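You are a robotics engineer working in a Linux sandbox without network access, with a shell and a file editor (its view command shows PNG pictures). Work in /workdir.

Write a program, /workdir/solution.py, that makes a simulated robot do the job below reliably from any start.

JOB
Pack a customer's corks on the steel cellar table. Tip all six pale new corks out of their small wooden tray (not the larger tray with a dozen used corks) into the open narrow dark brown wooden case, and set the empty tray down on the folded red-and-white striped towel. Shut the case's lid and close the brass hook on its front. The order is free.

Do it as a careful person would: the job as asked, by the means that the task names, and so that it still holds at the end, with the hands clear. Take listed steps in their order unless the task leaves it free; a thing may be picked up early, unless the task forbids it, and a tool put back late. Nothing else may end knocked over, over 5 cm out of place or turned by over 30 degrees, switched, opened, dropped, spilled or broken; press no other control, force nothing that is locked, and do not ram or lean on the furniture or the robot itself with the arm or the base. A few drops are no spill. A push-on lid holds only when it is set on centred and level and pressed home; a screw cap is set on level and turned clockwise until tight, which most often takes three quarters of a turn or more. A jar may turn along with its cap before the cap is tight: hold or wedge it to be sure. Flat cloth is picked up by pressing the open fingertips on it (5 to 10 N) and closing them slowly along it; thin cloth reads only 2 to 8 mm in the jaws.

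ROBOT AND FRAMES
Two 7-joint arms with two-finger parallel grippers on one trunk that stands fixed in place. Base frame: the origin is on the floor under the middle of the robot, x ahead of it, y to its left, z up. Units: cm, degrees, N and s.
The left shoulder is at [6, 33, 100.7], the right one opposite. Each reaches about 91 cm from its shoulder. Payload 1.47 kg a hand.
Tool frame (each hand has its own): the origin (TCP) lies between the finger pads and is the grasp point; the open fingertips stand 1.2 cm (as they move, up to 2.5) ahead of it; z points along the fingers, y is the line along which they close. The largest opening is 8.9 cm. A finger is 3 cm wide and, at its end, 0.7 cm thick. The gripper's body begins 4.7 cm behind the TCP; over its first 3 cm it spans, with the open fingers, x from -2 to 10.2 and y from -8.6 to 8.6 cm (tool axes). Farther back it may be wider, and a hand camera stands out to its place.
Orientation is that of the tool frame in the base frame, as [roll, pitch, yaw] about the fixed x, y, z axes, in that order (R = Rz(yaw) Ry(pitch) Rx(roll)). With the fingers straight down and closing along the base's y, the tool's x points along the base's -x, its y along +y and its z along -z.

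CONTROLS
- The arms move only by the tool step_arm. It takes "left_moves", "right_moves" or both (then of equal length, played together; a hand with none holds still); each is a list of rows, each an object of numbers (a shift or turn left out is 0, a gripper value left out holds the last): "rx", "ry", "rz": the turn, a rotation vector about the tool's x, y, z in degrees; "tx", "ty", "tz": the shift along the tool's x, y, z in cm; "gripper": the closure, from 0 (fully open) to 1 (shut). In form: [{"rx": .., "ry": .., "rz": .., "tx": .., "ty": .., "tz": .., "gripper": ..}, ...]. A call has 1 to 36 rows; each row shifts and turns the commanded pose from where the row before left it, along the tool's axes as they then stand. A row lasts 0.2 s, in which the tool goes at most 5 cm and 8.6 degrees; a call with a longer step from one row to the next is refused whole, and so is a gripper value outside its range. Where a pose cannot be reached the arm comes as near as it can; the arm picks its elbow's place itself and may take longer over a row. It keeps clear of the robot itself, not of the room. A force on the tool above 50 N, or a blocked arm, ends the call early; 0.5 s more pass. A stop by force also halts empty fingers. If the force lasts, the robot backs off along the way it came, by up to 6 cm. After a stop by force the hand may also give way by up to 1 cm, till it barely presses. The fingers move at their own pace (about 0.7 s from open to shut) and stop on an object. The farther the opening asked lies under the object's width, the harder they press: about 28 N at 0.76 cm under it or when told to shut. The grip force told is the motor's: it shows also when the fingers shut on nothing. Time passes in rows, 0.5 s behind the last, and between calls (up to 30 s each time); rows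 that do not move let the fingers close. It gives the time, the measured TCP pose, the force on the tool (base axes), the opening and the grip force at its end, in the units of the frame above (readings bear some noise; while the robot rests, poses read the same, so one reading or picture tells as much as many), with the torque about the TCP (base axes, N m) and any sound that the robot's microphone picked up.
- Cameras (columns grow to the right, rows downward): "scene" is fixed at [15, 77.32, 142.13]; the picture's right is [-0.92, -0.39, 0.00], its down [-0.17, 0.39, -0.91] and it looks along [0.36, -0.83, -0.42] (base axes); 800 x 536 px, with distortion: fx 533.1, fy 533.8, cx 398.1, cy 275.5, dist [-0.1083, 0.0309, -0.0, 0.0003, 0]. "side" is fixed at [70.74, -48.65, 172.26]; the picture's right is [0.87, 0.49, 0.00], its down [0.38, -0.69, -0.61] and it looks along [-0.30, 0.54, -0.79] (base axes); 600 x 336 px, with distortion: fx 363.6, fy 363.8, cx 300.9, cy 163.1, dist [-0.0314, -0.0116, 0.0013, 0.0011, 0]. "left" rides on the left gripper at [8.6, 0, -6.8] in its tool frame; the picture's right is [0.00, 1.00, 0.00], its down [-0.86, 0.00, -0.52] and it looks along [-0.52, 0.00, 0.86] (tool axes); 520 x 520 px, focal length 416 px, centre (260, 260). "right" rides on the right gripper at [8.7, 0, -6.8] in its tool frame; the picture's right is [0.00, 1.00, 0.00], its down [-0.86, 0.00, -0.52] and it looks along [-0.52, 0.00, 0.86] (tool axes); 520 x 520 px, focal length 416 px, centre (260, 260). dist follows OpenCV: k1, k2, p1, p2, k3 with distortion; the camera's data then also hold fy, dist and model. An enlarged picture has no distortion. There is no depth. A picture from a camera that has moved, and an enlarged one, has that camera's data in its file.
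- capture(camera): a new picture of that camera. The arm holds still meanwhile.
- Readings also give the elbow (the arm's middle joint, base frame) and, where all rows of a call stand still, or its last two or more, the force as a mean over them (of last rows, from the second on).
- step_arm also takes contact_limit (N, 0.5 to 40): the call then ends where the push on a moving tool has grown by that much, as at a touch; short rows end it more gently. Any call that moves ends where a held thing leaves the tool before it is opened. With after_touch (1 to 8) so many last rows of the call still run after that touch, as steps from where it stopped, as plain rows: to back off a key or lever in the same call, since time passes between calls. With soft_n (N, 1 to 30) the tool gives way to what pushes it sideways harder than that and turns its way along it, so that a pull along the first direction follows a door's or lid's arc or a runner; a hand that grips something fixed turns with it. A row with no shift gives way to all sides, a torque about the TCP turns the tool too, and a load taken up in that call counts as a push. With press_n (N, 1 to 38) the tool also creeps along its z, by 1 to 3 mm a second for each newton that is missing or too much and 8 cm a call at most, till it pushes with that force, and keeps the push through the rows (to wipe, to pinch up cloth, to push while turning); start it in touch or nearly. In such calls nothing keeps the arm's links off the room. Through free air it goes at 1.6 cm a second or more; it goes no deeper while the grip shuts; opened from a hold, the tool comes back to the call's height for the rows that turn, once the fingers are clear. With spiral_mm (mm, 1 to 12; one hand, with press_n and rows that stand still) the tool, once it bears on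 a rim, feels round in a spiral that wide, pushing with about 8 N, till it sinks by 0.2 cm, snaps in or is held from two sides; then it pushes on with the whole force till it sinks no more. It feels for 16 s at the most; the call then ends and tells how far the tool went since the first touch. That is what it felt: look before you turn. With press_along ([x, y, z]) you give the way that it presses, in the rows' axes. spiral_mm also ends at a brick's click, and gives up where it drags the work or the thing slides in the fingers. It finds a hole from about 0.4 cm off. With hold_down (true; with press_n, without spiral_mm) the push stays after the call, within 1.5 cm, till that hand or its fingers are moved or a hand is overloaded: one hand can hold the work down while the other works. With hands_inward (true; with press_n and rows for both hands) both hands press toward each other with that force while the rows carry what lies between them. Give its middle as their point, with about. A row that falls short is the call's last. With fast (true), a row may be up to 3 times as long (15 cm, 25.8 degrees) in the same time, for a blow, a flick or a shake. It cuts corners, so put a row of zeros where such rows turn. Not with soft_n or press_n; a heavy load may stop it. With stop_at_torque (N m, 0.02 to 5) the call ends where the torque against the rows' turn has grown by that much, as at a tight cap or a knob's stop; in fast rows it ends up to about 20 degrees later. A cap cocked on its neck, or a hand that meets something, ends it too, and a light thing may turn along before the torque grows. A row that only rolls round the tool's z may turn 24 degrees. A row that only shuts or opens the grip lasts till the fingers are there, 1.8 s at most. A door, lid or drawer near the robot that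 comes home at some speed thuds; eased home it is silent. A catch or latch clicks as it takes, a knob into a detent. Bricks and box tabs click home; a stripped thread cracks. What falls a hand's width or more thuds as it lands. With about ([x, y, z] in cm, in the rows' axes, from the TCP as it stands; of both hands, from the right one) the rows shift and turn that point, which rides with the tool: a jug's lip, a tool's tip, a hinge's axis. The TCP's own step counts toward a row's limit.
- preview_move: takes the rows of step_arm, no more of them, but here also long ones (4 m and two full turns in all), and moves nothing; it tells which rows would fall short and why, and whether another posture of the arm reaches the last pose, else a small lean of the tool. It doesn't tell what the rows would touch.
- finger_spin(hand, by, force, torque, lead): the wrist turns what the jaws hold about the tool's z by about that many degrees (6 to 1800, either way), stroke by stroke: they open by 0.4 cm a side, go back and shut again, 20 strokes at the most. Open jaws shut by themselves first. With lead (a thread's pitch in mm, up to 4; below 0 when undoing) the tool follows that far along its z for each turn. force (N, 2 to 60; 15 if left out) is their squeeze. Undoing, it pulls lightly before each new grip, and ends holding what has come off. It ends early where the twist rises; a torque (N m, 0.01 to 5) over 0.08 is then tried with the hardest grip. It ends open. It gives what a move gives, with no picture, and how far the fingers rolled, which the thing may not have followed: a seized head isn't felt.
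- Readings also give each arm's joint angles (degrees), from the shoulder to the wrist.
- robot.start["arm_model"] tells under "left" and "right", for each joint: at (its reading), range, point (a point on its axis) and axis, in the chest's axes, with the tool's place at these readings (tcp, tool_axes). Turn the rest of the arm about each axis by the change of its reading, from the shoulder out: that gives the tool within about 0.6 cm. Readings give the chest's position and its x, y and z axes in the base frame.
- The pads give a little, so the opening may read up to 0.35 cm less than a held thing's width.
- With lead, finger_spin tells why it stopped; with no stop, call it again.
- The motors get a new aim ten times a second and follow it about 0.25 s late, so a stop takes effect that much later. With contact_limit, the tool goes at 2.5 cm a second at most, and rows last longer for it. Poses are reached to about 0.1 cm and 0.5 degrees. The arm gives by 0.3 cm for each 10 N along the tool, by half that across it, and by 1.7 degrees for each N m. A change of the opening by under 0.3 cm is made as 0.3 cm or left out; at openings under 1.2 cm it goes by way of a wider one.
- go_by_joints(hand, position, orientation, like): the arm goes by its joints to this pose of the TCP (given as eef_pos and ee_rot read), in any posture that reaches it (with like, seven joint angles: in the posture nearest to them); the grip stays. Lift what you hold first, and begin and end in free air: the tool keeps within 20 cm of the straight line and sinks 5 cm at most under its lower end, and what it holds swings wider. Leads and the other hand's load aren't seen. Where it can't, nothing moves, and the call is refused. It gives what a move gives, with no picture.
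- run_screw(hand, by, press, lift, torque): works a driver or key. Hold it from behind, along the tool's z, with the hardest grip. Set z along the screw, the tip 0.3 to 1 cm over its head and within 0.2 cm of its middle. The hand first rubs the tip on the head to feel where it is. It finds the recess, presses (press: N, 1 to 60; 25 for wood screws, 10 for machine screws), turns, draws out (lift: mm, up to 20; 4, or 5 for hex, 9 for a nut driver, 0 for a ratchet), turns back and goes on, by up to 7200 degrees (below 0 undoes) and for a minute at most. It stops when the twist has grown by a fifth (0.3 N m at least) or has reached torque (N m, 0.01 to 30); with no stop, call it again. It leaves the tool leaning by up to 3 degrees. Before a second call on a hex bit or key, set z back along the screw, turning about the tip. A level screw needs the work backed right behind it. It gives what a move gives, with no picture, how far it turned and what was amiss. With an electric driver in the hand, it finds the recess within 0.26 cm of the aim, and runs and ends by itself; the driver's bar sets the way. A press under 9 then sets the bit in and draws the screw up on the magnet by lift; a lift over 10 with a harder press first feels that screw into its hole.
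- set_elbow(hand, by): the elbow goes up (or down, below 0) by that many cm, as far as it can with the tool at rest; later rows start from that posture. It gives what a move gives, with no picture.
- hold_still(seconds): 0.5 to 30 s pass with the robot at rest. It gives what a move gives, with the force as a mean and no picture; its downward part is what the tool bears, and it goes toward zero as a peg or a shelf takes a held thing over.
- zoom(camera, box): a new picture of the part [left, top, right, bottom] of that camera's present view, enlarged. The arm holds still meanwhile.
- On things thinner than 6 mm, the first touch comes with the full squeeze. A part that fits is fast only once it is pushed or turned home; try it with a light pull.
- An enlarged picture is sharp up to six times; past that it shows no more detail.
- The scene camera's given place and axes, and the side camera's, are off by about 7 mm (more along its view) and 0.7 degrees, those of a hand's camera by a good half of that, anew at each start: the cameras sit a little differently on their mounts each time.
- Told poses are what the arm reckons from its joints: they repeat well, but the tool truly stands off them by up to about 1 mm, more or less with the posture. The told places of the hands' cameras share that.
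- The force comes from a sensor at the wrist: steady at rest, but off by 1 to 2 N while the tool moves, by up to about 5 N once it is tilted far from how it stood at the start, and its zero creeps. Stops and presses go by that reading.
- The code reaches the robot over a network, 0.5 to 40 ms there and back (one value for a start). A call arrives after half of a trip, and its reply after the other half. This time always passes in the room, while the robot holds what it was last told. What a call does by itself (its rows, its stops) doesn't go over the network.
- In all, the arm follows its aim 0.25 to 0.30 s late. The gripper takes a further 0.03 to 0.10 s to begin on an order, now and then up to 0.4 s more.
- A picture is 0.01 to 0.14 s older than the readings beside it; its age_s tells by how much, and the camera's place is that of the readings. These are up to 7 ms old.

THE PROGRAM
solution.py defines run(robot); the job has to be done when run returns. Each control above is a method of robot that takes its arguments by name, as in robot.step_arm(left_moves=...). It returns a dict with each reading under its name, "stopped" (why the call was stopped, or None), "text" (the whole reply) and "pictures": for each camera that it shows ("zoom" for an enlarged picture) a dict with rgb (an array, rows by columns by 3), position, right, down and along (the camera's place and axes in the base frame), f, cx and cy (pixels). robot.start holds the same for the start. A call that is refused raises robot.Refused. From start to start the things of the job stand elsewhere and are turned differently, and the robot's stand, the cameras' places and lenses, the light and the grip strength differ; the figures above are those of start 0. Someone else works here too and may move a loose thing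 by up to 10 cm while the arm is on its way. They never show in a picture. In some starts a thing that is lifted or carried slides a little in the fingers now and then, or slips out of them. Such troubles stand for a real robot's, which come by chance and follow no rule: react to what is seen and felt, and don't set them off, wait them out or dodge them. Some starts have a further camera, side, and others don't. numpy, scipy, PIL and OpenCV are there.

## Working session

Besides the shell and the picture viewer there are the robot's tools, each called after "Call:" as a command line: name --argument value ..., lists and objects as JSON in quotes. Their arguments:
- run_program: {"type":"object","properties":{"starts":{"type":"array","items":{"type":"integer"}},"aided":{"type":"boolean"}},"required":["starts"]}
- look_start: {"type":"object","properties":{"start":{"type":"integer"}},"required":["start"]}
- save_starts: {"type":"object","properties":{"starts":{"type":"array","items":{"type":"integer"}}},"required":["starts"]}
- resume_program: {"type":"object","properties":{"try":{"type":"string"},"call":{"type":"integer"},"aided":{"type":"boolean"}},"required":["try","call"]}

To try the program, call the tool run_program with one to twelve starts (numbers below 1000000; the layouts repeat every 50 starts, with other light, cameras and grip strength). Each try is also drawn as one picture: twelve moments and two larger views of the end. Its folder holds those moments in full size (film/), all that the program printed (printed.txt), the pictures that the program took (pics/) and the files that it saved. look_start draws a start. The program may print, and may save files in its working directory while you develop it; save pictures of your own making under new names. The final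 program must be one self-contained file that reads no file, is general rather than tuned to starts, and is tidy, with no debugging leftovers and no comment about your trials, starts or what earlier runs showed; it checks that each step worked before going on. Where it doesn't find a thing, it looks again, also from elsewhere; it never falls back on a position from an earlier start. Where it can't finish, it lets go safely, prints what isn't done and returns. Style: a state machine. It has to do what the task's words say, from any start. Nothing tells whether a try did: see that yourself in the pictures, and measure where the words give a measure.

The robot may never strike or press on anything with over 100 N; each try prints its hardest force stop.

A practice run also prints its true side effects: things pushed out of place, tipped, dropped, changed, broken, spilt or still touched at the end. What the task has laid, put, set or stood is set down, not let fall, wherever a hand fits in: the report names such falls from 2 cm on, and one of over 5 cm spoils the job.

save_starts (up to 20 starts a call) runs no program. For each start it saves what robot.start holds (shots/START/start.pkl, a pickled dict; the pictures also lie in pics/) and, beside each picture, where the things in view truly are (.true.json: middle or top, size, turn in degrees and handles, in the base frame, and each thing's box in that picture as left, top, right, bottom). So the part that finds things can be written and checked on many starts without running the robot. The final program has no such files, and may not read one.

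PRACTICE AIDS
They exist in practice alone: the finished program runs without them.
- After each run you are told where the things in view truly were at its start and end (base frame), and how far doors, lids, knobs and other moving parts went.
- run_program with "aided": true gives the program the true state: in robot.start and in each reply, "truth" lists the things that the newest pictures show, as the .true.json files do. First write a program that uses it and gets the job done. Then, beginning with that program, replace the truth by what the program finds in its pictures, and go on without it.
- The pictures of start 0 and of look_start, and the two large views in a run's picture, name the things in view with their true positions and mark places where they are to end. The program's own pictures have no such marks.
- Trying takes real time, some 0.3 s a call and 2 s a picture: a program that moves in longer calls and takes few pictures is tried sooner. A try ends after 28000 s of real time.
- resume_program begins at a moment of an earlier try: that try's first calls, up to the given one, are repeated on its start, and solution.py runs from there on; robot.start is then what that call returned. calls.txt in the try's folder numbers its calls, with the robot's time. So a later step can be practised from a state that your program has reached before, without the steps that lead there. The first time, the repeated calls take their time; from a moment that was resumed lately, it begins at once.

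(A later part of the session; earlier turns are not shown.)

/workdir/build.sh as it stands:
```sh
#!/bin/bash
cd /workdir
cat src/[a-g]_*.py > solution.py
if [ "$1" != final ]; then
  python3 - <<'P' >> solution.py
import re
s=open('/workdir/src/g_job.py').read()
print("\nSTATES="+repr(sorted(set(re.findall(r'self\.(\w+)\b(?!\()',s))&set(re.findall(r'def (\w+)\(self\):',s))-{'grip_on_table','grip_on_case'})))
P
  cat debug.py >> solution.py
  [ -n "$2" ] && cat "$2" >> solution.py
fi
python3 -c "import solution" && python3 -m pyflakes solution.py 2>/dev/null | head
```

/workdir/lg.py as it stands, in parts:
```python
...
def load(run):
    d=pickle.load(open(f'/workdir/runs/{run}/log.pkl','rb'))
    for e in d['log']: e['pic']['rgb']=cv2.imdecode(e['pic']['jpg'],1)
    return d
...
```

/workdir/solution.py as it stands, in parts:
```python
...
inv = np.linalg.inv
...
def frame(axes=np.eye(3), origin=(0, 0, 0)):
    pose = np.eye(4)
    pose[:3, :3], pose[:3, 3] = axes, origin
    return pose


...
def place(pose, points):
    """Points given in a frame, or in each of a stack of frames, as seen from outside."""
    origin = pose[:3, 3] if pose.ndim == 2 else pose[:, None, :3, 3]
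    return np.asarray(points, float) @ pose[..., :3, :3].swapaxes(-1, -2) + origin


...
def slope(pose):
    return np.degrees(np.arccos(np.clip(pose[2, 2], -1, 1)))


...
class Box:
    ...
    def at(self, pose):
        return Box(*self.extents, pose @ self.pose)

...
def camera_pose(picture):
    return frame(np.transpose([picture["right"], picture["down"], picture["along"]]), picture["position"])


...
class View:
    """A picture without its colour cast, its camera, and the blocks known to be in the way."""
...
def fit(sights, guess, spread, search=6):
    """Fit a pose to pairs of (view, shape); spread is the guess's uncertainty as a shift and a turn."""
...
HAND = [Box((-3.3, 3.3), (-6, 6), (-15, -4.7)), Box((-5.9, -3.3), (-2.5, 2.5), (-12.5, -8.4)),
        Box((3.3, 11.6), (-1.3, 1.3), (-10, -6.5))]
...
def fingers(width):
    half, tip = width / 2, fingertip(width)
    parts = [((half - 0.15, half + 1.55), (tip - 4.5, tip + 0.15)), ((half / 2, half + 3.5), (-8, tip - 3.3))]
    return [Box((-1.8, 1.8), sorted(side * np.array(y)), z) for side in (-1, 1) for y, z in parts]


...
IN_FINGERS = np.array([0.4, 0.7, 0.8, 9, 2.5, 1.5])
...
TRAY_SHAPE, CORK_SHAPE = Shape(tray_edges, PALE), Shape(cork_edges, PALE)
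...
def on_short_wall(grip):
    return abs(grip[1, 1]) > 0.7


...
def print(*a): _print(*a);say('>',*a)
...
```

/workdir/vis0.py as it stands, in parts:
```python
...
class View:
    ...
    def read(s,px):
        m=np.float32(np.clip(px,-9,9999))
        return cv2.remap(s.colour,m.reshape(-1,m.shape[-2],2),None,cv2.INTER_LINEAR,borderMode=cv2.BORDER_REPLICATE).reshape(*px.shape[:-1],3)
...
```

```bash
cd /workdir && cat src/g_*.py
```

```text
# ---------------------------------------------------------------- the job

PATIENCE = 7                            # visits to one state before the job is given up
POURED, PLACED = "tip the corks into the case", "set the tray down on the towel"
SHUT, HOOKED = "shut the lid", "close the hook"
LOOKOUTS = (42, 24, 120), (54, 30, 124), (32, 24, 124), (46, 34, 132)


def apart(one, other):
    return norm(one[:2, 3] - other[:2, 3])


class Job:
    """A state machine: each state is a method that does one step, checks it and names the next state."""

    def __init__(self, robot):
        readings = dict(robot.start)
        self.left, self.right = Arm(robot, readings, "left"), Arm(robot, readings, "right")
        self.arms = self.right, self.left
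        self.case = self.tray = self.towel = None
        self.tray_seen = 0              # the share of the tray's outline that its last picture showed
        self.lid = LID_OPEN
        self.misses = 0                 # grasps in a row that got nothing
        self.upset = False              # whether anything has gone wrong
        self.to_do = {POURED, PLACED, SHUT, HOOKED}
        self.troubles = (Setback, robot.Refused)

    def work(self):
        state, visits = self.calibrate, Counter()
        while state and visits[state] < PATIENCE:
            visits[state] += 1
            try:
                state = state()
            except self.troubles as trouble:
                print(f"{state.__name__}: {trouble}")
                state = self.recover
        try:
            self.clear_hands()
        except self.troubles as trouble:
            print(f"The hands could not be cleared: {trouble}")
        for goal in (POURED, PLACED, SHUT, HOOKED):
            print(("Not done: " if goal in self.to_do else "Done: ") + goal)

    # ------------------------------------------------------------ looking

    def look(self, arm):
        picture = arm.picture()
        other = self.left if arm is self.right else self.right
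        blinds = [block.at(arm.pose) for block in fingers(arm.width)] + other.blocks()
        return View(picture, camera_pose(picture) @ arm.mount, arm.white, blinds)

    def look_out(self, lookout):
        for arm in self.arms:
            arm.look_out(*lookout)
        return [self.look(arm) for arm in self.arms]

    def past_tray(self, view):
        """The same view for things that the tray may hide."""
        held = [arm.load for arm in self.arms if arm.grip is not None]
        return view.behind([LOADED_TRAY.at(pose) for pose in held or [self.tray] if pose is not None])

    def see_case(self, view):
        view = self.past_tray(view)
        known = [] if self.case is None else [fit_case(view, self.case, self.lid)]
        found = find_case(view, self.lid)
        match = best_of([*known, found] if found.seen > 0.3 else known)
        if sure(match):
            self.case = match.pose
        return sure(match)

    def see_tray(self, view, heights=SUPPORTS):
        known = [] if self.tray is None else [as_small_tray(view, fit_tray(view, self.tray))]
        match = best_of([*known, *(find_level_tray(view, height) for height in heights)])
        if match.quality < 0.62 and self.upset and self.case is not None:
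            match = best_of([match, find_leaning_tray(view, self.case)])
        if sure(match):
            self.tray, self.tray_seen = match.pose, match.seen
        return sure(match)

    def see_towel(self, view):
        match = find_towel(self.past_tray(view))
        if sure(match) and (self.towel is None or match.seen > 0.8 or apart(match.pose, self.towel) > 2.5):
            self.towel = shift(*match.pose[:3, 3])
        return sure(match)

    def still_there(self, view, name, shape):
        """Refine the pose of the case or tray from close by; tells whether it is where it was."""
        pose = getattr(self, name)
        match = fit([(view, shape)], pose, 0.25 * ON_TABLE)
        if not sure(match) or apart(match.pose, pose) > 0.9:
            return False
        setattr(self, name, match.pose)
        return True

    def see_load(self, view, arm):
        """Find how the tray lies in the fingers by now."""
        spread = IN_FINGERS[[1, 0, 2, 4, 3, 5]] if on_short_wall(arm.grip) else IN_FINGERS
        match = fit([(view, TRAY_SHAPE)], arm.load, spread, search=9)
        if sure(match):
            arm.grip = inv(match.pose) @ arm.pose

    def watch_case(self, arm):
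        if not self.see_case(self.look(arm)):
            raise Setback("the case is not in sight")

    # ------------------------------------------------------------ states

    def calibrate(self):
        """Find how each hand camera sits on its mount, from the fingers in its picture."""
        for arm in self.arms:
            for lookout in LOOKOUTS:
                arm.look_out(*lookout, opening=0)
                shut = arm.picture(), arm.pose
                arm.set_opening(FULL_WIDTH)
                wide = arm.picture(), arm.pose
                arm.white = white_of(wide[0]["rgb"])
                match = camera_mount([wide, shut], arm.white)
                if match.quality > 0.6:
                    arm.mount = match.pose
                    break
        return self.survey

    def survey(self):
        """Look over the table, from further places if need be, and choose the next step."""
        missing = {"case"}
        if PLACED in self.to_do:
            self.tray = None
            missing |= {"tray"} if self.towel is not None else {"tray", "towel"}
        for lookout in LOOKOUTS:
            for view in self.look_out(lookout):
                for name, see in (("tray", self.see_tray), ("case", self.see_case), ("towel", self.see_towel)):
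                    if name in missing and see(view):
                        missing.remove(name)
            if not missing:
                return self.next_step()
        print("Not found:", ", ".join(sorted(missing)))
        return None

    def close_in_on_tray(self):
        """A tray seen in part may be misjudged: look again with it in the middle of the picture."""
        x, y = self.tray[:2, 3]
        arm = self.left if y > 0 else self.right
        arm.look_out(x - 12, abs(y) + 7, 120)
        if not self.see_tray(self.look(arm)):
            raise Setback("the tray is not in sight")
        arm.look_out(*LOOKOUTS[0])

    def next_step(self):
        if PLACED not in self.to_do:
            return self.count if SHUT in self.to_do else self.hook
        if self.tray_seen < 0.85:
            self.close_in_on_tray()
        tray = inv(self.case) @ self.tray
        if tray[1, 3] > 12:
            return self.take
        return self.steady if tray[2, 3] > RIM - 1 and abs(tray[0, 0]) > cos(20) else self.pick

    def recover(self):
        self.upset = True
        self.clear_hands()
        return self.calibrate if self.left.white is None else self.survey

    def clear_hands(self):
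        for arm in self.arms:
            if arm.grip is not None:
                self.let_go(arm)
        for arm in self.arms:
            if arm.pose[2, 3] < SAFE_HEIGHT - 1:
                if arm.width < PINCH_WIDTH - 0.3:
                    arm.set_opening(PINCH_WIDTH)
                back = arm.pose @ shift(z=-5)
                arm.move(arm.near(back), arm.raised(back), step=2.5)

    def let_go(self, arm):
        """Lower what the hand holds till it stands on something, then open the fingers."""
        if arm.held == WALL and slope(arm.load) > 20:
            arm.move(shift(z=2) @ levelled(arm.load) @ arm.grip, swing=4)
        arm.feel(shift(z=TABLE - 1 - arm.load[2, 3]) @ arm.pose, force=3, step=0.4)
        if arm.held == WALL:
            self.tray = arm.load
        arm.set_opening(arm.held + 1)

    def close_on(self, arm, thing, grip, width):
        """Slide the fingers round a part of a thing and shut them; back out if they do not get it."""
        target, opening = thing @ grip, arm.width
        arm.feel(target, force=4)
        if norm(difference(arm.pose, target)[:3]) < 0.6:
            arm.set_opening(0)
            if arm.grips(width):
                arm.grip, arm.held, self.misses = inv(thing) @ arm.pose, width, 0
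                return True
            arm.set_opening(opening)
        arm.move(arm.near(arm.pose @ shift(z=-4)), step=2)
        self.misses += 1
        return False

    def pinch_from_above(self, grips):
        """Take the tray with the right hand; grips() lists the ways to do so for where the tray is by then."""
        arm, high = self.right, True
        for _ in range(8):
            grip, planned = self.free_grip(arm, grips()), self.tray
            above = shift(z=13) @ planned @ grip @ shift(y=3)
            (arm.travel if high else arm.move)(arm.near(above), opening=PINCH_WIDTH)
            high = False
            if not self.see_tray(self.look(arm), [planned[2, 3]]):
                raise Setback("the tray is no longer where it was")
            if apart(self.tray, planned) > 2 or abs(self.tray[:3, 0] @ planned[:3, 0]) < cos(10):
                continue
            grip = self.free_grip(arm, grips())
            arm.move(self.tray @ grip @ shift(z=-5), step=3)
            if self.still_there(self.look(arm), "tray", TRAY_SHAPE):
                arm.move(self.tray @ grip @ shift(z=-3.5))
                if self.close_on(arm, self.tray, grip, WALL):
                    return
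        raise Setback("the tray's wall could not be gripped")

    def free_grip(self, arm, grips):
        """The first of some grips on the tray for which the arm has room and reach."""
        tray = inv(self.case) @ self.tray
        margin = 1 if tray[2, 3] < 1 else 0.4
        for grip in grips:
            if free_way(tray @ grip, margin) and arm.can_reach(self.tray @ grip @ shift(z=-5)):
                return grip
        raise Setback("the hand cannot get at the tray")

    def pinches(self, inward, leans):
        """The right hand's grips on one of the tray's walls; after a miss, other places come first."""
        wall = walls_facing(inv(self.case) @ self.tray, inward)[0]
        return [pinch(wall, along, lean, 1) for lean in leans for along in np.roll(gaps_in_wall(wall), -self.misses)]

    def pick(self):
        """Pinch the tray's near wall with the right hand while the left one looks at the case."""
        aside = max(13, (inv(self.case) @ self.tray)[1, 3] + 28)
        self.left.travel(self.case @ shift(-14, aside, 32) @ INWARD, opening=FULL_WIDTH)
        leans = (0, 15, 30) if slope(self.tray) < 15 else (0,)
        self.pinch_from_above(lambda: self.pinches(X, leans) + self.pinches(Y, (0, -20, -40)))
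        self.watch_case(self.left)
        return self.carry

    def carry(self):
        """Bring the tray low to the case, then up, and rest it on the rim, where the left hand can get at it."""
        arm = self.right
        cramped = arm.grip[2, 0] > sin(5)
        arm.rise(1.8 if slope(arm.load) < 15 else TABLE + RIM + 3 - arm.load[2, 3], step=1.5)
        self.see_load(self.look(arm), arm)
        grip = arm.grip
        low = low_path(levelled(inv(self.case) @ arm.load), grip, FRONT_LIMIT + 3 * cramped)
        if cramped:
            arm.move(*(self.case @ pose @ grip for pose in low))
            self.let_go(arm)
            arm.move(arm.pose @ shift(z=-5), step=2)
            return self.pick
        spin = 90 * on_short_wall(grip) - heading(low[-1] @ grip @ turn(z=90))
        path = low + path_over_case(low[-1], spin)
        arm.move(*(arm.near(self.case @ pose @ grip) for pose in path), swing=6)
        planned = self.case
        self.watch_case(self.left)
        if apart(self.case, planned) > 0.6:
            arm.move(arm.near(self.case @ path[-1] @ grip), step=2)
        arm.feel(shift(z=-3.6) @ arm.pose, force=4, step=0.5)
        self.tray = shift(z=TABLE + RIM - arm.load[2, 3]) @ arm.load
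        if on_short_wall(grip) and arm.load[2, 3] < TABLE + RIM + 0.3:
            return self.take
        arm.set_opening(PINCH_WIDTH)
        arm.rise(6, step=2)
        return self.steady

    def steady(self):
        """Hold the tray on the rim by its right wall."""
        self.pinch_from_above(lambda: self.pinches(Y, (0, -12, -24)))
        return self.take

    def take(self):
        """Pinch the tray's near long wall with the left hand, slanting in from the left."""
        arm = self.left
        for attempt in range(4):
            self.tray = self.tray @ turn(z=180 * (self.tray[:3, 0] @ self.case[:3, 0] < 0))
            along = (2.05, 3.2, 0.9, -2.05)[self.misses % 4]
            grip = self.free_grip(arm, [pinch(0, along, lean, -1) for lean in (62, 35, 10)])
            far = shift(z=6) @ self.tray @ grip @ shift(0, -2.5, -9)
            (arm.move if attempt else arm.travel)(far, opening=PINCH_WIDTH)
            match = fit_tray(self.look(arm), self.tray)
            if not sure(match):
                break
            self.tray = match.pose
            arm.move(self.tray @ grip @ shift(z=-4), step=2)
            if not self.still_there(self.look(arm), "tray", TRAY_SHAPE):
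                continue
            arm.move(self.tray @ grip @ shift(z=-3.5))
            if self.close_on(arm, self.tray, grip, WALL):
                if self.right.grip is not None:
                    self.right.set_opening(PINCH_WIDTH)
                    self.right.rise(6, step=2)
                return self.pour if POURED in self.to_do else self.set_down
        raise Setback("the left hand could not take the tray")

    def pour(self):
        """Tip the tray over the case; the right camera first sees how it lies in the fingers."""
        arm = self.left

        def tip(*tilts):
            arm.move(*(self.case @ pouring(tilt) @ arm.grip for tilt in tilts))

        self.right.travel(self.case @ shift(-8, -14, 28) @ turn(z=35) @ SLANTED, opening=FULL_WIDTH)
        arm.rise(1.2, step=0.6)
        self.see_load(self.look(arm), arm)
        self.watch_case(self.right)
        arm.move(shift(z=TABLE + RIM + 2.5 - arm.load[2, 3]) @ arm.pose, self.case @ pouring(15) @ arm.grip, step=1.8, swing=4)
        view = self.look(self.right)
        self.see_case(view)
        self.see_load(view, arm)
        tip(*np.arange(15, 61, 2.5))
        tip(*np.arange(62.5, 116, 2.5))
        self.to_do.remove(POURED)
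        tip(*range(110, 59, -5))
        arm.move(self.case @ shift(-3, 6, RIM + 2.5) @ arm.grip)
        return self.set_down

    def set_down(self):
        """Look at the towel from beside the held tray, lower the tray onto it and see that it stands there."""
        arm = self.left

        def over_towel(x, y, z):
            spot = shift(*(inv(self.case) @ self.towel)[:2, 3]) @ shift(x, y, z)
            while room(spot, arm.grip) < 1.4:
                spot = shift(y=0.2) @ spot
            return self.case @ spot @ arm.grip

        load = inv(self.case) @ arm.load
        height = max(load[2, 3] + 1, 7)
        aside = self.case @ shift(load[0, 3], max(load[1, 3], 22), height) @ arm.grip
        arm.move(shift(z=height - load[2, 3]) @ arm.pose, aside, step=3.5)
        for x, y in ((11, 0), (20, 3), (11, 10)):
            arm.move(arm.near(over_towel(x, y, 7)), step=3.5)
            view = self.look(arm)
            self.see_load(view, arm)
            if self.see_towel(view):
                break
        arm.move(over_towel(0, 0, 5.5), over_towel(0, 0, 4.2), step=2.5)
        self.let_go(arm)
        arm.move(arm.pose @ shift(z=-5), step=1.5)
        arm.rise(14, opening=FULL_WIDTH)
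        if not self.tray_on_towel():
            raise Setback("the tray does not stand on the towel")
        self.to_do.remove(PLACED)
        return self.count

    def tray_on_towel(self):
        view = self.look(self.left)
        level = self.see_tray(view, [TOWEL_TOP]) and abs(self.tray[2, 3] - TOWEL_TOP) < 0.1
        return level and apart(self.tray, self.towel) < 4

    def count(self):
        """See that the corks are in the case."""
        self.right.travel(self.case @ shift(-5, -3, 26) @ turn(z=15) @ SLANTED, opening=FULL_WIDTH)
        view = self.look(self.right)
        if not self.see_case(view):
            raise Setback("the case is not in sight")
        return self.gather if count_corks(view, self.case) < CORKS or self.upset else self.shut

    def gather(self):
        """Look for corks that went astray on the table, and put them in the case."""
        mistaken = []
        for lookout in LOOKOUTS[:2]:
            for attempt in range(3 * CORKS):
                views = [self.past_tray(view) for view in self.look_out(lookout)]
                strays = [match.pose for view in views for match in find_strays(view, self.case)
                          if sure(match) and all(apart(match.pose, spot) > 3 for spot in mistaken)]
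                if not strays:
                    break
                stray = strays[attempt % len(strays)]
                if not self.fetch_cork(stray):
                    mistaken.append(stray)
            else:
                self.to_do.add(POURED)
        return self.shut

    def fetch_cork(self, stray):
        """Try to put a cork in the case; tells whether a closer look showed that it is one."""
        arm = self.left if (inv(self.case) @ stray)[1, 3] > 4 else self.right
        arm.travel(shift(*stray[:2, 3], TABLE + 19) @ INWARD, opening=FULL_WIDTH)
        match = fit_cork(self.look(arm), stray)
        if not sure(match):
            return False
        grips = [(tool, width) for tool, width in cork_grips(match.pose)
                 if arm.sign * tool[1, 0] < 0.05 and arm.can_reach(tool) and free_way(inv(self.case) @ tool, 0.5)]
        if grips:
            tool, width = grips[self.misses % len(grips)]
            arm.travel(shift(z=16) @ tool, opening=width + 1.6)
            if self.close_on(arm, match.pose, inv(match.pose) @ tool, width):
                arm.travel(self.case @ shift(-1.5, 4 * arm.sign, RIM + 5) @ INWARD)
                self.let_go(arm)
        return True

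    def shut(self):
        """Lead the lid down by its tab, which lies loosely between the fingers."""
        arm = self.right
        pose, opening = fork(self.lid, extra=1.5)
        arm.travel(self.case @ pose @ shift(z=-12), opening=opening)
        if not self.still_there(self.past_tray(self.look(arm)), "case", case_shape(self.lid)):
            raise Setback("the case is no longer where it was")
        arm.move(self.case @ pose, step=1.5)
        for angles in (np.arange(self.lid, 12, -3), np.arange(min(self.lid, 12), -1.1, -0.75)):
            forks = [fork(max(angle, 0)) for angle in angles]
            poses = [self.case @ shift(z=0.2 * min(angle, 0)) @ pose for angle, (pose, _) in zip(angles, forks)]
            rows = arm.rows(poses, 5, 8.5)
            arm.play([dict(row, gripper=closure(opening)) for row, (_, opening) in zip(rows, forks)])
        arm.move(shift(-1.5, 0, 0.5) @ arm.pose, shift(-3, 0, 8) @ arm.pose, step=1.5)
        self.lid = 0
        self.to_do.discard(SHUT)
        return self.hook

    def inspect_front(self):
        """Look at the case's front; tells whether the lid is down and the hook closed."""
        self.right.move(self.case @ shift(-6, -1, 12) @ pushing_hook(8), opening=FULL_WIDTH)
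        view = self.past_tray(self.look(self.right))
        angle, match = lid_angle(view, self.case)
        if not sure(match) or apart(match.pose, self.case) > 1.5:
            raise Setback("the case is no longer where it was")
        self.case, self.lid = match.pose, angle if angle > 5 else 0
        return self.lid == 0, hook_closed(view, self.case)

    def hook(self):
        """Push the hook over its pin with the shut fingers."""
        arm = self.right
        shut, hooked = self.inspect_front()
        if not shut:
            self.to_do.add(SHUT)
            raise Setback("the lid is not down")
        if hooked:
            self.to_do.discard(HOOKED)
            return None
        arm.move(self.case @ shift(-3, -1, 5) @ pushing_hook(82), step=3, opening=0)
        if not self.still_there(self.past_tray(self.look(arm)), "case", case_shape(0)):
            raise Setback("the case is no longer where it was")
        arm.move(self.case @ shift(x=-2.5) @ pushing_hook(82), self.case @ pushing_hook(82), step=1.2)
        arm.move(*(self.case @ pushing_hook(angle) for angle in np.linspace(80, -3, 22)))
        arm.move(self.case @ pushing_hook(8), self.case @ shift(-5, -1, 5) @ pushing_hook(8), step=1.5)
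        return self.hook


def run(robot):
    Job(robot).work()
```

```bash
cd /workdir && cat debug.py drop.py rep.py ed.py lg.py; ls runs
```

```text
import pickle,time,traceback
LOG=[];TXT=[];CUR={}
def say(*a): TXT.append(' '.join(str(x) for x in a))
def f1(v): return np.round(np.asarray(v,float),1).tolist()
def _truth(name):
    for t in CUR.get('truth') or []:
        if t['name']==name: return t
_look=Job.look
def _picture(self):
    r=self.robot.capture(camera=self.side);CUR['truth']=r.get('truth');pic=dict(r['pictures'][self.side]);pic['jpg']=cv2.imencode('.png',pic.pop('rgb'))[1];j=CUR['job']
    LOG.append(dict(tag=CUR.get('state'),cam=self.side,pic=pic,truth=r.get('truth') or [],t=self.readings['t'],mount=self.mount,white=self.white,case=j.case,tray=j.tray,towel=j.towel,lid=j.lid,grips=(j.left.grip,j.right.grip),read={k:v for k,v in self.readings.items() if k not in('pictures','truth','text','arm_model')}))
    o=f"  #{len(LOG)-1} {self.side[0]}"
    for n in('presentation case','folded tea towel','cork tray'):
        t=_truth(n)
        if not t: continue
        held=[a for a in(j.left,j.right) if a.held==WALL]
        if n=='cork tray' and held:
            CUR.pop(n,0);L=held[0].load;d=place(inv(L),t['centre'])-[0,0,1.1]
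            if np.abs(d).max()>.45 or abs(slope(L)-t['tilt'])>3.5: o+=f" SLID {f1(d)} tilt {t['tilt']} vs {slope(L):.0f}"
            continue
        v=np.r_[t['centre'],t['yaw']/5,t['tilt']/5]
        if n in CUR and np.abs(v-CUR[n]).max()>.35: o+=f" {n[-5:]} MOVED {f1(v[:3]-CUR[n][:3])} yaw {5*(v[3]-CUR[n][3]):.0f} tilt {t['tilt']}"
        CUR[n]=v
    say(o);return r['pictures'][self.side]
Arm.picture=_picture
_sure=sure
def sure(m):
    r=_sure(m)
    o=f" [{m.quality:.2f} {m.seen:.2f}{'' if r else ' NO'}]"
    if not TXT[-1].endswith(o): TXT[-1]+=o
    return r
def _wrap(name,what=None):
    f=getattr(Job,name)
    def g(self,*a):
        r=f(self,*a);w=what or a[1];t=_truth({'case':'presentation case','tray':'cork tray','towel':'folded tea towel'}[w]);P=getattr(self,w)
        TXT[-1]+=f' {w}'+('' if r else ' FAIL')
        if t and P is not None and r: TXT[-1]+=str(f1(np.r_[place(P,[0,0,1.1])[:2]-t['centre'][:2],(heading(P)-t['yaw']+45)%90-45]))
        return r
    setattr(Job,name,g)
_cc=count_corks
def count_corks(*a):
    n=_cc(*a);TXT[-1]+=f' corks {n}';return n
_fc=Job.fetch_cork
def fetch_cork(self,c):
    say('  !! fetch',f1(place(inv(self.case),c[:3,3])));return _fc(self,c)
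Job.fetch_cork=fetch_cork
_wrap('see_case','case');_wrap('see_tray','tray');_wrap('see_towel','towel');_wrap('still_there')
def _state(name):
    f=getattr(Job,name)
    def g(self):
        CUR['state']=name;say(name,self.left.readings['t'])
        try: return f(self)
        except Exception as e: say('  !!',repr(e));raise
    g.__name__=name;setattr(Job,name,g)
for n in STATES: _state(n)
_play=Arm.play
class _R:
    def __init__(s,r): s.r=r;s.start=r.start;s.Refused=r.Refused
    def capture(s,**k): return s.r.capture(**k)
    def step_arm(s,**k):
        r=s.r.step_arm(**k);h='left' if 'left_moves' in k else 'right'
        if r.get('heard') or r['stopped'] or np.abs(r[h+'_force']).max()>6: say('   ',h[0],r['t'],f1(r[h+'_force']),r[h+'_width'],r.get('heard') or '',(r['stopped'] or '')[:70])
        return r
_print=print
def print(*a): _print(*a);say('>',*a)
def run(robot):
    j=CUR['job']=Job(_R(robot))
    try: j.work()
    except Exception: say(traceback.format_exc());raise
    finally:
        say('end',j.left.readings['t'],'cpu',round(time.process_time()))
        open('debug.txt','w').write('\n'.join(TXT)+'\n');pickle.dump(dict(log=LOG),open('log.pkl','wb'))

# dev only: let the tray fall at a chosen moment, keyed on the case's true place
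import json
PLAN=json.load(open('/workdir/plan.json')) if False else __PLAN__
_step=_R.step_arm
def _drop(s,**k):
    j=CUR['job'];h='left' if 'left_moves' in k else 'right';arm=getattr(j,h)
    if 'key' not in CUR and _truth('presentation case'):
        c=_truth('presentation case')['centre'];CUR['key']=min(PLAN,key=lambda p:abs(p[0]-c[0])+abs(p[1]-c[1]))
    p=CUR.get('key')
    if p and not CUR.get('dropped') and arm.grip is not None and CUR['state']==p[2] and 'contact_limit' not in k:
        P=arm.pose;rows=k[h+'_moves']
        for i,r in enumerate(rows):
            P=P@twist([r.get(n,0) for n in ROW]);T=inv(j.case)@P@inv(arm.grip);x,y,z=T[:3,3];tilt=slope(T)
            if eval(p[3]):
                CUR['dropped']=1;_step(s,**{h+'_moves':rows[:i+1]});say('   DROP',h,f1([x,y,z,tilt]))
                _step(s,**{h+'_moves':[{'gripper':closure(3.2)}]+[{}]*4})
                r=_step(s,**{h+'_moves':[{'gripper':1.0}]})
                if p[4:] and p[4]=='end': CUR['stop']=1
                return r
    return _step(s,**k)
_R.step_arm=_drop
_next=Job.next_step
def next_step(self):
    if CUR.get('stop'):
        T=inv(self.case)
        for t in CUR['truth']:
            if t['name'] in('cork tray','new cork'): say('   TRUE',t['name'],f1(place(T,t['centre'])),'tilt',t['tilt'],'yaw',t['yaw'])
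        say('   EST',f1(difference(self.case,self.tray)));return None
    return _next(self)
Job.next_step=next_step
import sys,glob,re
for f in sorted(glob.glob(f'/workdir/runs/{sys.argv[1]}_*/debug.txt')):
    L=open(f).read().split('\n');o=[];seq=[]
    for l in L:
        if l and l[0] not in ' >': seq.append(l.split()[0]);continue
        big=[x for x in re.findall(r'(?:case|tray)\[([^\]]*)\]',l) if max(abs(float(v))/k for v,k in zip(x.split(','),(.55,.55,1.5)))>1]
        big+=[x for x in re.findall(r'towel\[([^\]]*)\]',l) if max(abs(float(v)) for v in x.split(',')[:2])>1.3]
        low=[q for q in re.findall(r'\[(\d\.\d\d) ',l) if float(q)<.5]
        F=re.match(r'    [lr] \S+ \[([^\]]*)\]',l);hard=F and max(abs(float(v)) for v in F.group(1).split(','))>8
        if big or low or hard or re.search('MOVED|SLID|FAIL|NO\]|!!|Not |File|Error',l) or (F and 'stopped in' not in l and not(seq[-1]=='pour' and 'thud' in l)): o.append(f'   {seq[-1]} '+l.strip()[:150])
    std='calibrate survey pick carry take pour set_down count shut hook hook end'
    s=' '.join(seq);print(f.split('/')[-2],'std' if s==std else 'std+steady' if s==std.replace('carry','carry steady') else s,re.findall(r'corks \d','\n'.join(L)),L[-2]);
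    if o: print('\n'.join(o))
def sub(f,a,b,n=1):
    import glob
    f=glob.glob(f'/workdir/src/{f}_*.py')[0]
    s=open(f).read();assert s.count(a)>=1,(f,a);assert n==0 or s.count(a)==n,(f,a,s.count(a));open(f,'w').write(s.replace(a,b))
import pickle,cv2,numpy as np,sys
def load(run):
    d=pickle.load(open(f'/workdir/runs/{run}/log.pkl','rb'))
    for e in d['log']: e['pic']['rgb']=cv2.imdecode(e['pic']['jpg'],1)
    return d
def sheet(ims,cols,scale,out='/workdir/v/a.png'):
    o=[]
    for name,im in ims:
        im=cv2.resize(im[:,:,::-1],None,fx=scale,fy=scale,interpolation=cv2.INTER_AREA if scale<1 else cv2.INTER_CUBIC).copy()
        cv2.putText(im,name,(3,14),0,.45,(0,255,0),1);o.append(im)
    h=max(i.shape[0] for i in o);w=max(i.shape[1] for i in o)
    M=np.zeros(((len(o)+cols-1)//cols*h,cols*w,3),np.uint8)
    for k,i in enumerate(o): M[k//cols*h:k//cols*h+i.shape[0],k%cols*w:k%cols*w+i.shape[1]]=i
    cv2.imwrite(out,M)
if __name__=='__main__':
    ims=[]
    for a in sys.argv[3:]:
        run,tags=a.split(':');d=load(run)
        for i,e in enumerate(d['log']):
            if e['tag'] in tags.split(',') or str(i) in tags.split(','): ims.append((f"{run[-8:]} {i} {e['tag']} {e['cam'][0]}",e['pic']['rgb']))
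    sheet(ims,int(sys.argv[1]),float(sys.argv[2]))
003_start0
004_start0
005_start0
006_start0
007_start7
008_start8
009_start1
009_start2
009_start7
009_start8
011_start19
011_start2
011_start28
011_start3
011_start4
011_start5
011_start6
011_start8
012_start10
012_start11
012_start12
012_start17
012_start2
012_start28
012_start3
012_start4
012_start8
012_start9
013_start9
014_start0
014_start1
014_start17
014_start2
014_start4
014_start5
014_start7
014_start8
015_start13
015_start16
015_start18
015_start21
015_start23
015_start24
015_start26
015_start28
015_start29
015_start3
015_start6
015_start7
016_start10
016_start11
016_start12
016_start14
016_start20
016_start22
016_start27
016_start7
017_start10
017_start11
017_start12
017_start13
017_start25
017_start27
```

```bash
cd /workdir && cat runs/017_start10/debug.txt | cut -c1-200 | head -70; echo; cat runs/017_start27/debug.txt | cut -c1-200 | head -60
```

```text
calibrate 0.0
  #0 r
  #1 r
  #2 l
  #3 l
survey 8.5
  #4 r [0.68 1.00] tray[0.0, 0.2, 0.4] [0.75 0.54] case[0.0, 0.3, 0.5] [0.00 0.00 NO] towel FAIL
  #5 l [0.65 1.00] towel[-0.6, 0.4, 0.0]
pick 11.1
  #6 r [0.67 0.89] tray[-0.1, -0.1, 0.2]
  #7 r [0.66 0.46] tray[-0.1, 0.0, 0.2]
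  #8 l [0.71 0.60] case[-0.2, -0.1, -0.0]
carry 31.9
  #9 r [0.69 0.27]
   DROP right [-2.7, -20.8, 7.2, 0.0]
  !! Setback('the tray slipped out of the right hand')
> carry: the tray slipped out of the right hand
recover 39.8
survey 42.8
  #10 r [0.72 1.00] tray[0.1, 0.2, 0.4] [0.69 0.53] case[0.0, 0.3, 0.4]
  #11 l
pick 49.1
  #12 r [0.55 0.90] tray[-0.1, -0.1, 0.9]
  #13 r [0.81 0.37] tray[-0.2, 0.0, 0.5]
  #14 l SLID [0.0, 0.2, 0.1] tilt 0 vs 4 [0.73 0.61] case[-0.2, -0.1, -0.1]
carry 72.8
  #15 r [0.91 0.17]
  #16 l [0.75 0.55] case[-0.2, -0.1, -0.1]
    r 88.2 [0.3, 0.0, -1.5] 0.6  stopped in row 8 (right hand): the force on the tool changed by as muc
steady 90.6
  #17 r [0.58 0.91] tray[-0.1, 0.1, -0.1]
  #18 r [0.64 0.47] tray[-0.1, 0.1, -0.1]
    r 105.0 [-0.1, -0.4, 0.6] 1.6  stopped in row 3 (right hand): the force on the tool changed by as muc
  #19 r [0.64 1.00] tray[-0.1, 0.1, -0.1]
  #20 r [0.73 0.52] tray[-0.2, 0.0, -0.2]
    r 113.4 [0.2, -0.2, 0.4] 1.6  stopped in row 3 (right hand): the force on the tool changed by as muc
  #21 r [0.57 0.87] tray[-0.1, 0.1, -0.2]
  #22 r [0.55 0.48] tray[-0.1, 0.1, -0.1]
    r 126.1 [0.3, 1.2, 3.5] 1.6  stopped in row 2 (right hand): the force on the tool changed by as muc
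  #23 r [0.62 0.85] tray[-0.0, 0.1, -0.2]
  #24 r [0.77 0.36] tray[-0.0, 0.0, -0.0]
take 134.3
  #25 l [0.57 0.69]
  #26 l [0.74 0.43] tray[-0.1, -0.1, -0.4]
pour 147.2
  #27 l [0.77 0.35]
  #28 r [0.56 0.33] case[-0.2, 0.0, -0.5]
  #29 r [0.54 0.79] case[-0.1, -0.0, -0.0] [0.62 0.65]
    l 167.4 [0.0, 0.0, -2.2] 0.6 thud 
set_down 172.5
  #30 l [0.90 0.34] [0.60 0.47] towel[-0.6, 0.4, 0.0]
    l 180.8 [0.0, -0.1, -1.9] 0.6  stopped in row 9 (left hand): the force on the tool changed by as much
  #31 l [0.73 0.81] tray[0.0, -0.0, -0.2]
count 184.5
  #32 r [0.47 0.92] case[-0.2, -0.1, 0.3] corks 6
gather 188.2
  #33 r
  #34 l
  #35 r [0.16 1.00 NO] [0.17 1.00 NO]
  #36 l
shut 207.5
  #37 r [0.65 0.42] case[-0.2, -0.1, 0.8]
    r 226.0 [0.2, 0.2, 0.2] 3.28 thud 
hook 228.1
  #38 r [0.77 1.00]
  #39 r [0.75 0.21] case[-0.2, -0.1, 0.5]
hook 243.1
  #40 r [0.66 1.00]
> Done: tip the corks into the case
> Done: set the tray down on the towel

calibrate 0.0
  #0 r
  #1 r
  #2 l
  #3 l
survey 7.8
  #4 r [0.69 1.00] tray[-0.2, 0.0, 0.1] [0.62 0.83] case[0.0, 0.1, -0.3] [0.07 0.05 NO] towel FAIL
  #5 l [0.71 1.00] towel[-0.0, 0.6, 0.0]
pick 10.5
  #6 r [0.69 1.00] tray[0.1, 0.3, 0.0]
  #7 r [0.65 0.50] tray[0.1, 0.2, -0.1]
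  #8 l [0.71 0.61] case[0.2, 0.1, 0.0]
carry 31.8
  #9 r [0.63 0.27]
  #10 l SLID [0.1, -0.1, 0.7] tilt 2 vs 0 [0.73 0.56] case[0.2, 0.1, 0.1]
take 47.8
  #11 l SLID [0.0, -0.0, 0.7] tilt 2 vs 0 [0.52 0.65]
  #12 l SLID [0.0, -0.0, 0.7] tilt 2 vs 0 [0.69 0.41] tray[0.0, -0.1, -0.0]
pour 60.2
  #13 l [0.73 0.34]
  #14 r [0.74 0.34] case[0.3, 0.2, -0.2]
  #15 r [0.67 0.79] case[0.4, 0.2, -0.2] [0.76 0.62]
    l 76.6 [-0.2, 0.2, -1.8] 0.61 thud 
set_down 86.5
   DROP left [-3.0, 15.6, 11.0, 0.0]
  !! Setback('the tray slipped out of the left hand')
> set_down: the tray slipped out of the left hand
recover 90.8
survey 93.5
  #16 r [0.00 0.00 NO] tray FAIL [0.59 0.83] case[0.0, 0.2, -0.5]
  #17 l [0.75 1.00] tray[0.1, -0.0, 0.4]
take 103.4
  #18 l [0.73 0.80]
  #19 l [0.86 0.48] tray[0.0, 0.1, 0.4]
set_down 129.7
  #20 l [0.90 0.28] [0.70 0.61] towel[-0.0, 0.6, 0.0]
    l 137.3 [0.0, 0.1, -1.7] 0.61  stopped in row 8 (left hand): the force on the tool changed by as much
  #21 l [0.77 0.98] tray[-0.0, -0.0, -0.0]
count 141.0
  #22 r [0.59 0.98] case[0.3, 0.1, -0.0] corks 6
gather 148.5
  #23 r
  #24 l
  #25 r
  #26 l
shut 165.1
  #27 r [0.63 0.42] case[0.1, 0.3, 0.5]
    r 182.7 [0.2, 0.2, 0.1] 3.12 thud 
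hook 184.9
  #28 r [0.72 1.00]
  #29 r [0.75 0.19] case[0.2, 0.2, 0.3]
hook 199.3
  #30 r [0.84 1.00]
> Done: tip the corks into the case
> Done: set the tray down on the towel
> Done: shut the lid
> Done: close the hook
end 202.5 cpu 41
```

```bash
cd /workdir && grep -H "SLID" runs/01[2-7]*/debug.txt | cut -c6-150 | awk -F'SLID' '{print $1, $2}' | cut -c1-130; python3 lg.py 4 0.6 017_start10:9,12,13,15,17,18,20,24
```

```text
014_start1/debug.txt:  #14 l   [0.6, 0.3, -0.4] tilt 1 vs 0 [0.67 0.47] towel[0.3, -0.0, 0.0]
014_start2/debug.txt:  #16 l   [0.1, 0.2, -0.7] tilt 15 vs 0 [0.65 0.51] towel[-0.2, -0.0, 0.0]
014_start4/debug.txt:  #16 l   [0.1, -0.2, -1.2] tilt 11 vs 0 [0.64 0.50] towel[-0.2, 0.2, 0.0]
014_start8/debug.txt:  #14 l   [0.5, 0.2, -0.3] tilt 0 vs 0 [0.65 0.40] towel[-0.2, 0.2, 0.0]
015_start13/debug.txt:  #9 l   [-0.2, 0.1, -0.5] tilt 1 vs 0 [0.70 0.55] case[0.2, -0.1, -0.1]
015_start13/debug.txt:  #46 l   [-0.1, -0.0, -0.4] tilt 6 vs 0 [0.89 0.35] [0.62 0.49] towel[-0.3, -0.0, 0.0]
015_start28/debug.txt:  #9 l   [-0.1, 0.2, -0.8] tilt 2 vs 0 [0.79 0.55] case[0.0, -0.0, -0.4]
015_start29/debug.txt:  #14 l   [-0.0, -0.5, 0.3] tilt 4 vs 0 [0.90 0.34] [0.57 0.41] towel[0.1, -0.1, -17.0]
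017_start10/debug.txt:  #14 l   [0.0, 0.2, 0.1] tilt 0 vs 4 [0.73 0.61] case[-0.2, -0.1, -0.1]
017_start11/debug.txt:  #20 r   [-0.0, 0.5, 0.1] tilt 1 vs 3 [0.62 0.34] case[-0.1, 0.2, -0.6]
017_start12/debug.txt:  #22 l   [-0.0, 0.3, -0.6] tilt 6 vs 0 [0.90 0.34] [0.66 0.43] towel[-0.3, -0.2, 0.0]
017_start13/debug.txt:  #11 l   [-0.0, 0.2, 0.5] tilt 1 vs 0 [0.60 0.64]
017_start13/debug.txt:  #12 l   [-0.0, 0.1, 0.5] tilt 1 vs 0 [0.66 0.41] tray[-0.0, 0.0, 0.3]
017_start27/debug.txt:  #10 l   [0.1, -0.1, 0.7] tilt 2 vs 0 [0.73 0.56] case[0.2, 0.1, 0.1]
017_start27/debug.txt:  #11 l   [0.0, -0.0, 0.7] tilt 2 vs 0 [0.52 0.65]
017_start27/debug.txt:  #12 l   [0.0, -0.0, 0.7] tilt 2 vs 0 [0.69 0.41] tray[0.0, -0.1, -0.0]
```

View /workdir/v/a.png

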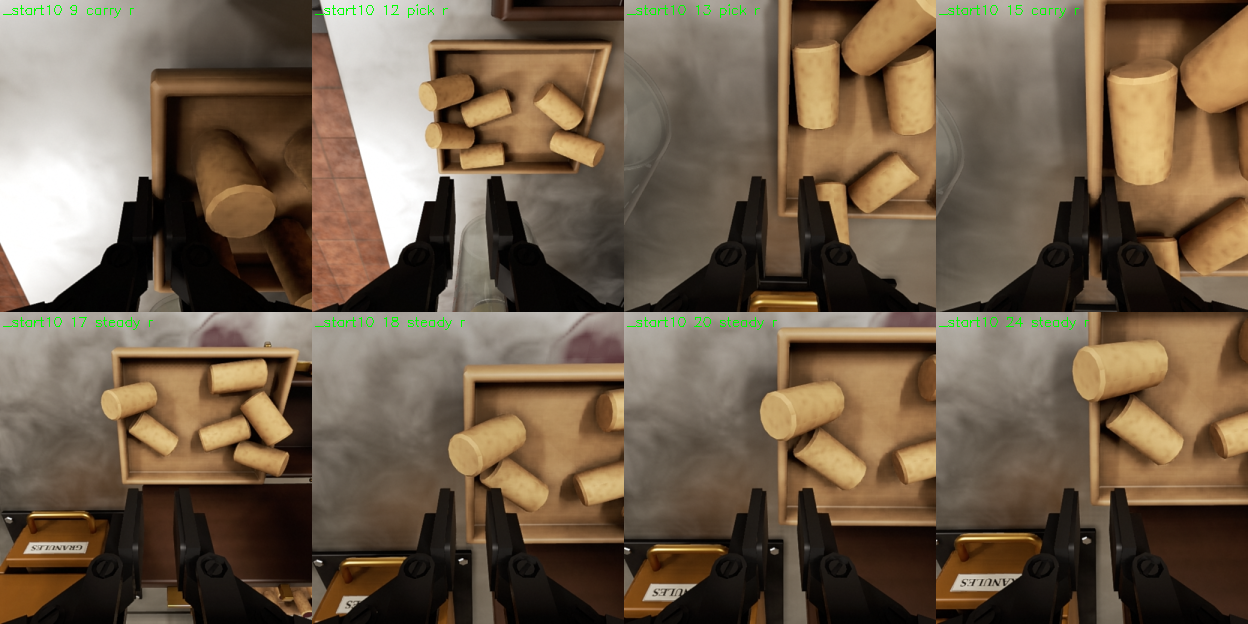

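```bash
cd /workdir && ./build.sh final && cat > t20.py <<'E'
import sys,glob,numpy as np
from solution import *
from lg import load
import os
def pose(read,side):
    return frame(Rotation.from_euler('xyz',read[side+'_ee_rot'],degrees=True).as_matrix(),read[side+'_eef_pos'])
f1=lambda v:np.round(np.asarray(v,float),1).tolist()
rows={}
for d in sorted(glob.glob('runs/01[567]_*')):
    run=os.path.basename(d)
    if not os.path.exists(d+'/log.pkl'): continue
    L=load(run)['log'];prev=None
    for i,e in enumerate(L):
        held=[(s,g) for s,g in zip(('left','right'),e['grips']) if g is not None]
        t=[t for t in e['truth'] if t['name']=='cork tray']
        if not held or not t or e['tag'] not in('carry','pour','set_down'): continue
        s,g=held[0];r=e['read'];cam=e['cam'];oth='left' if cam=='right' else 'right'
        bl=[b.at(pose(r,cam)) for b in fingers(r[cam+'_width'])]+[b.at(pose(r,oth)) for b in HAND+fingers(r[oth+'_width'])]
        v=View(e['pic'],camera_pose(e['pic'])@e['mount'],e['white'],bl)
        P=pose(r,s)@inv(g);sp=IN_FINGERS[[1,0,2,4,3,5]] if on_short_wall(g) else IN_FINGERS
        m=fit([(v,TRAY_SHAPE)],P,sp,search=9)
        err=lambda Q:f1(np.r_[place(inv(Q),t[0]['centre'])-[0,0,1.1],slope(Q)])
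        rows.setdefault((e['tag'],cam,s),[]).append(f"{run[1:]:12s} {i} tilt {t[0]['tilt']} prior {err(P)} post {err(m.pose)} q {m.quality:.2f} {m.seen:.2f}")
for k,v in rows.items(): print(k);print('\n'.join(v[-14:]))
E
python3 t20.py 2>&1 | tail -90
```

```text
('carry', 'left', 'right')
15_start29   9 tilt 1 prior [-0.2, 0.0, -0.1, 0.3] post [0.3, -0.1, 0.3, 2.0] q 0.68 0.45
15_start3    9 tilt 1 prior [0.2, 0.0, -0.1, 0.2] post [0.2, -0.3, 0.5, 1.8] q 0.65 0.44
15_start6    9 tilt 0 prior [-0.0, 0.1, -0.1, 0.1] post [0.1, -0.2, 0.3, 1.4] q 0.65 0.43
15_start7    9 tilt 1 prior [-0.0, 0.1, -0.1, 0.4] post [0.1, -0.2, 0.2, 1.6] q 0.70 0.43
16_start14   9 tilt 1 prior [0.1, -0.0, -0.1, 0.1] post [0.3, -0.2, 0.5, 1.8] q 0.66 0.44
16_start20   9 tilt 1 prior [0.1, -0.0, -0.1, 0.3] post [0.4, -0.1, 0.4, 2.4] q 0.67 0.47
16_start22   9 tilt 1 prior [0.1, -0.0, -0.1, 0.1] post [0.2, -0.3, 0.3, 2.2] q 0.66 0.43
16_start27   9 tilt 1 prior [-0.2, -0.0, -0.1, 0.4] post [0.4, -0.1, 0.3, 2.1] q 0.66 0.45
16_start7    9 tilt 0 prior [-0.1, 0.0, -0.1, 0.2] post [0.1, -0.3, 0.4, 1.4] q 0.67 0.43
17_start10   16 tilt 2 prior [-0.0, 0.3, -0.0, 0.2] post [0.0, -0.2, 0.3, 1.1] q 0.64 0.38
17_start11   16 tilt 2 prior [-0.0, -0.1, 0.1, 0.2] post [0.4, -0.2, 0.5, 2.1] q 0.64 0.44
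17_start12   16 tilt 1 prior [-0.1, 0.1, -0.2, 0.4] post [-0.3, 0.4, 0.3, 0.9] q 0.63 0.42
17_start13   10 tilt 2 prior [0.0, 0.2, 0.3, 0.4] post [0.5, -0.2, 0.5, 0.5] q 0.66 0.42
17_start27   10 tilt 2 prior [0.1, -0.1, 0.7, 0.5] post [0.5, -0.2, 0.5, 4.0] q 0.68 0.43
('pour', 'right', 'left')
16_start27   12 tilt 0 prior [-0.1, -0.0, -0.1, 0.4] post [-0.1, -0.2, -0.2, 0.6] q 0.77 0.81
16_start27   13 tilt 15 prior [-0.1, -0.1, -0.1, 14.8] post [-0.1, -0.3, -0.1, 13.3] q 0.76 0.62
16_start7    12 tilt 0 prior [-0.0, 0.1, 0.0, 0.1] post [0.2, -0.1, -0.1, 0.2] q 0.74 0.81
16_start7    13 tilt 16 prior [-0.0, 0.1, 0.0, 15.4] post [0.1, -0.1, 0.1, 15.2] q 0.79 0.61
17_start10   28 tilt 0 prior [0.0, 0.2, -0.1, 3.1] post [0.2, 0.1, 0.1, 0.7] q 0.61 0.84
17_start10   29 tilt 15 prior [0.0, 0.3, -0.1, 14.7] post [0.3, 0.1, 0.2, 14.3] q 0.62 0.65
17_start11   20 tilt 1 prior [-0.0, 0.5, 0.1, 3.4] post [0.1, -0.1, 0.0, 0.7] q 0.73 0.82
17_start11   21 tilt 16 prior [0.0, 0.4, -0.0, 15.0] post [0.2, -0.2, 0.1, 14.0] q 0.70 0.65
17_start12   20 tilt 0 prior [0.0, 0.3, -0.0, 1.8] post [-0.1, 0.4, -0.1, 0.6] q 0.73 0.82
17_start12   21 tilt 15 prior [0.0, 0.4, -0.1, 14.9] post [0.0, 0.4, -0.0, 14.3] q 0.73 0.66
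17_start13   14 tilt 1 prior [-0.0, 0.0, 0.1, 1.0] post [-0.1, -0.0, -0.3, 0.4] q 0.76 0.83
17_start13   15 tilt 14 prior [-0.1, 0.1, 0.2, 14.7] post [-0.1, 0.0, -0.2, 13.4] q 0.73 0.66
17_start27   14 tilt 1 prior [-0.2, 0.1, 0.1, 0.5] post [-0.2, -0.1, -0.2, 0.5] q 0.77 0.82
17_start27   15 tilt 15 prior [-0.1, 0.1, 0.1, 14.9] post [-0.1, -0.1, -0.2, 13.4] q 0.76 0.62
('set_down', 'left', 'left')
15_start21   14 tilt 1 prior [0.1, 0.2, -0.1, 0.1] post [0.0, -0.2, -0.1, 2.5] q 0.89 0.35
15_start23   14 tilt 2 prior [-0.1, 0.0, -0.1, 0.4] post [0.1, -0.2, -0.1, 2.3] q 0.90 0.35
15_start24   16 tilt 2 prior [-0.0, -0.1, -0.2, 0.2] post [-0.0, -0.2, -0.1, 1.9] q 0.92 0.34
15_start26   14 tilt 1 prior [-0.1, -0.2, -0.3, 0.1] post [-0.0, -0.4, -0.4, 2.5] q 0.91 0.33
15_start28   16 tilt 1 prior [0.0, 0.0, -0.3, 0.1] post [-0.0, -0.0, -0.3, 1.3] q 0.88 0.34
15_start29   14 tilt 4 prior [-0.0, -0.5, 0.3, 0.2] post [0.1, -0.4, -0.1, 5.1] q 0.90 0.34
15_start3    16 tilt 2 prior [0.2, 0.2, -0.2, 0.3] post [-0.0, -0.1, -0.1, 2.3] q 0.90 0.34
15_start6    16 tilt 2 prior [-0.1, -0.1, -0.3, 0.4] post [0.1, -0.2, -0.2, 2.2] q 0.91 0.34
16_start7    14 tilt 1 prior [0.1, -0.1, 0.0, 0.2] post [-0.0, -0.1, -0.0, 2.4] q 0.91 0.33
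17_start10   30 tilt 1 prior [0.3, -0.0, 0.3, 0.2] post [0.0, -0.1, 0.2, 2.2] q 0.90 0.34
17_start11   22 tilt 2 prior [0.2, -0.2, 0.4, 0.1] post [0.0, -0.2, 0.1, 4.3] q 0.89 0.34
17_start12   22 tilt 6 prior [-0.0, 0.3, -0.6, 0.1] post [-0.0, -0.2, -0.0, 4.6] q 0.90 0.34
17_start13   16 tilt 1 prior [-0.0, -0.0, -0.2, 0.1] post [0.0, -0.3, -0.1, 2.1] q 0.92 0.35
17_start27   20 tilt 1 prior [-0.1, -0.2, -0.1, 0.1] post [-0.1, -0.2, -0.2, 1.6] q 0.90 0.28
('carry', 'right', 'right')
17_start10   9 tilt 1 prior [-0.0, -0.0, -0.0, 0.3] post [0.2, -0.2, 0.5, 0.6] q 0.69 0.27
17_start10   15 tilt 1 prior [-0.1, 0.3, -0.0, 4.1] post [-0.0, 0.4, -0.1, 2.1] q 0.91 0.17
17_start11   9 tilt 1 prior [-0.1, 0.0, -0.1, 0.4] post [-0.0, -0.1, 0.3, 1.9] q 0.82 0.20
17_start11   15 tilt 1 prior [-0.1, 0.0, -0.1, 0.4] post [-0.0, -0.1, 0.1, 1.1] q 0.63 0.21
17_start12   9 tilt 0 prior [0.1, -0.0, -0.1, 0.1] post [0.3, 0.1, 0.5, 1.5] q 0.74 0.23
17_start12   15 tilt 36 prior [-0.0, 0.0, -0.2, 35.7] post [-0.0, -0.1, -0.3, 35.1] q 0.81 0.22
17_start13   9 tilt 1 prior [-0.1, -0.0, -0.1, 0.3] post [0.0, 0.1, 0.3, 1.7] q 0.73 0.19
17_start25   9 tilt 1 prior [-0.2, 0.0, -0.0, 0.6] post [-0.1, 0.1, -0.1, 3.1] q 0.82 0.22
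17_start27   9 tilt 0 prior [-0.2, -0.1, 0.0, 0.2] post [0.0, -0.0, 0.8, 1.7] q 0.63 0.27
('pour', 'left', 'left')
17_start10   27 tilt 0 prior [0.0, -0.0, -0.0, 0.4] post [0.0, 0.2, -0.2, 3.1] q 0.77 0.35
17_start11   19 tilt 1 prior [-0.1, -0.0, 0.0, 0.3] post [-0.0, 0.5, 0.1, 3.4] q 0.63 0.33
17_start12   19 tilt 0 prior [-0.1, 0.1, 0.1, 0.2] post [0.0, 0.3, -0.0, 1.8] q 0.85 0.34
17_start13   13 tilt 1 prior [-0.0, -0.2, 0.3, 0.2] post [-0.0, 0.0, 0.1, 1.0] q 0.67 0.36
17_start27   13 tilt 1 prior [-0.0, 0.1, -0.1, 0.4] post [-0.1, 0.1, 0.0, 0.5] q 0.73 0.34
```

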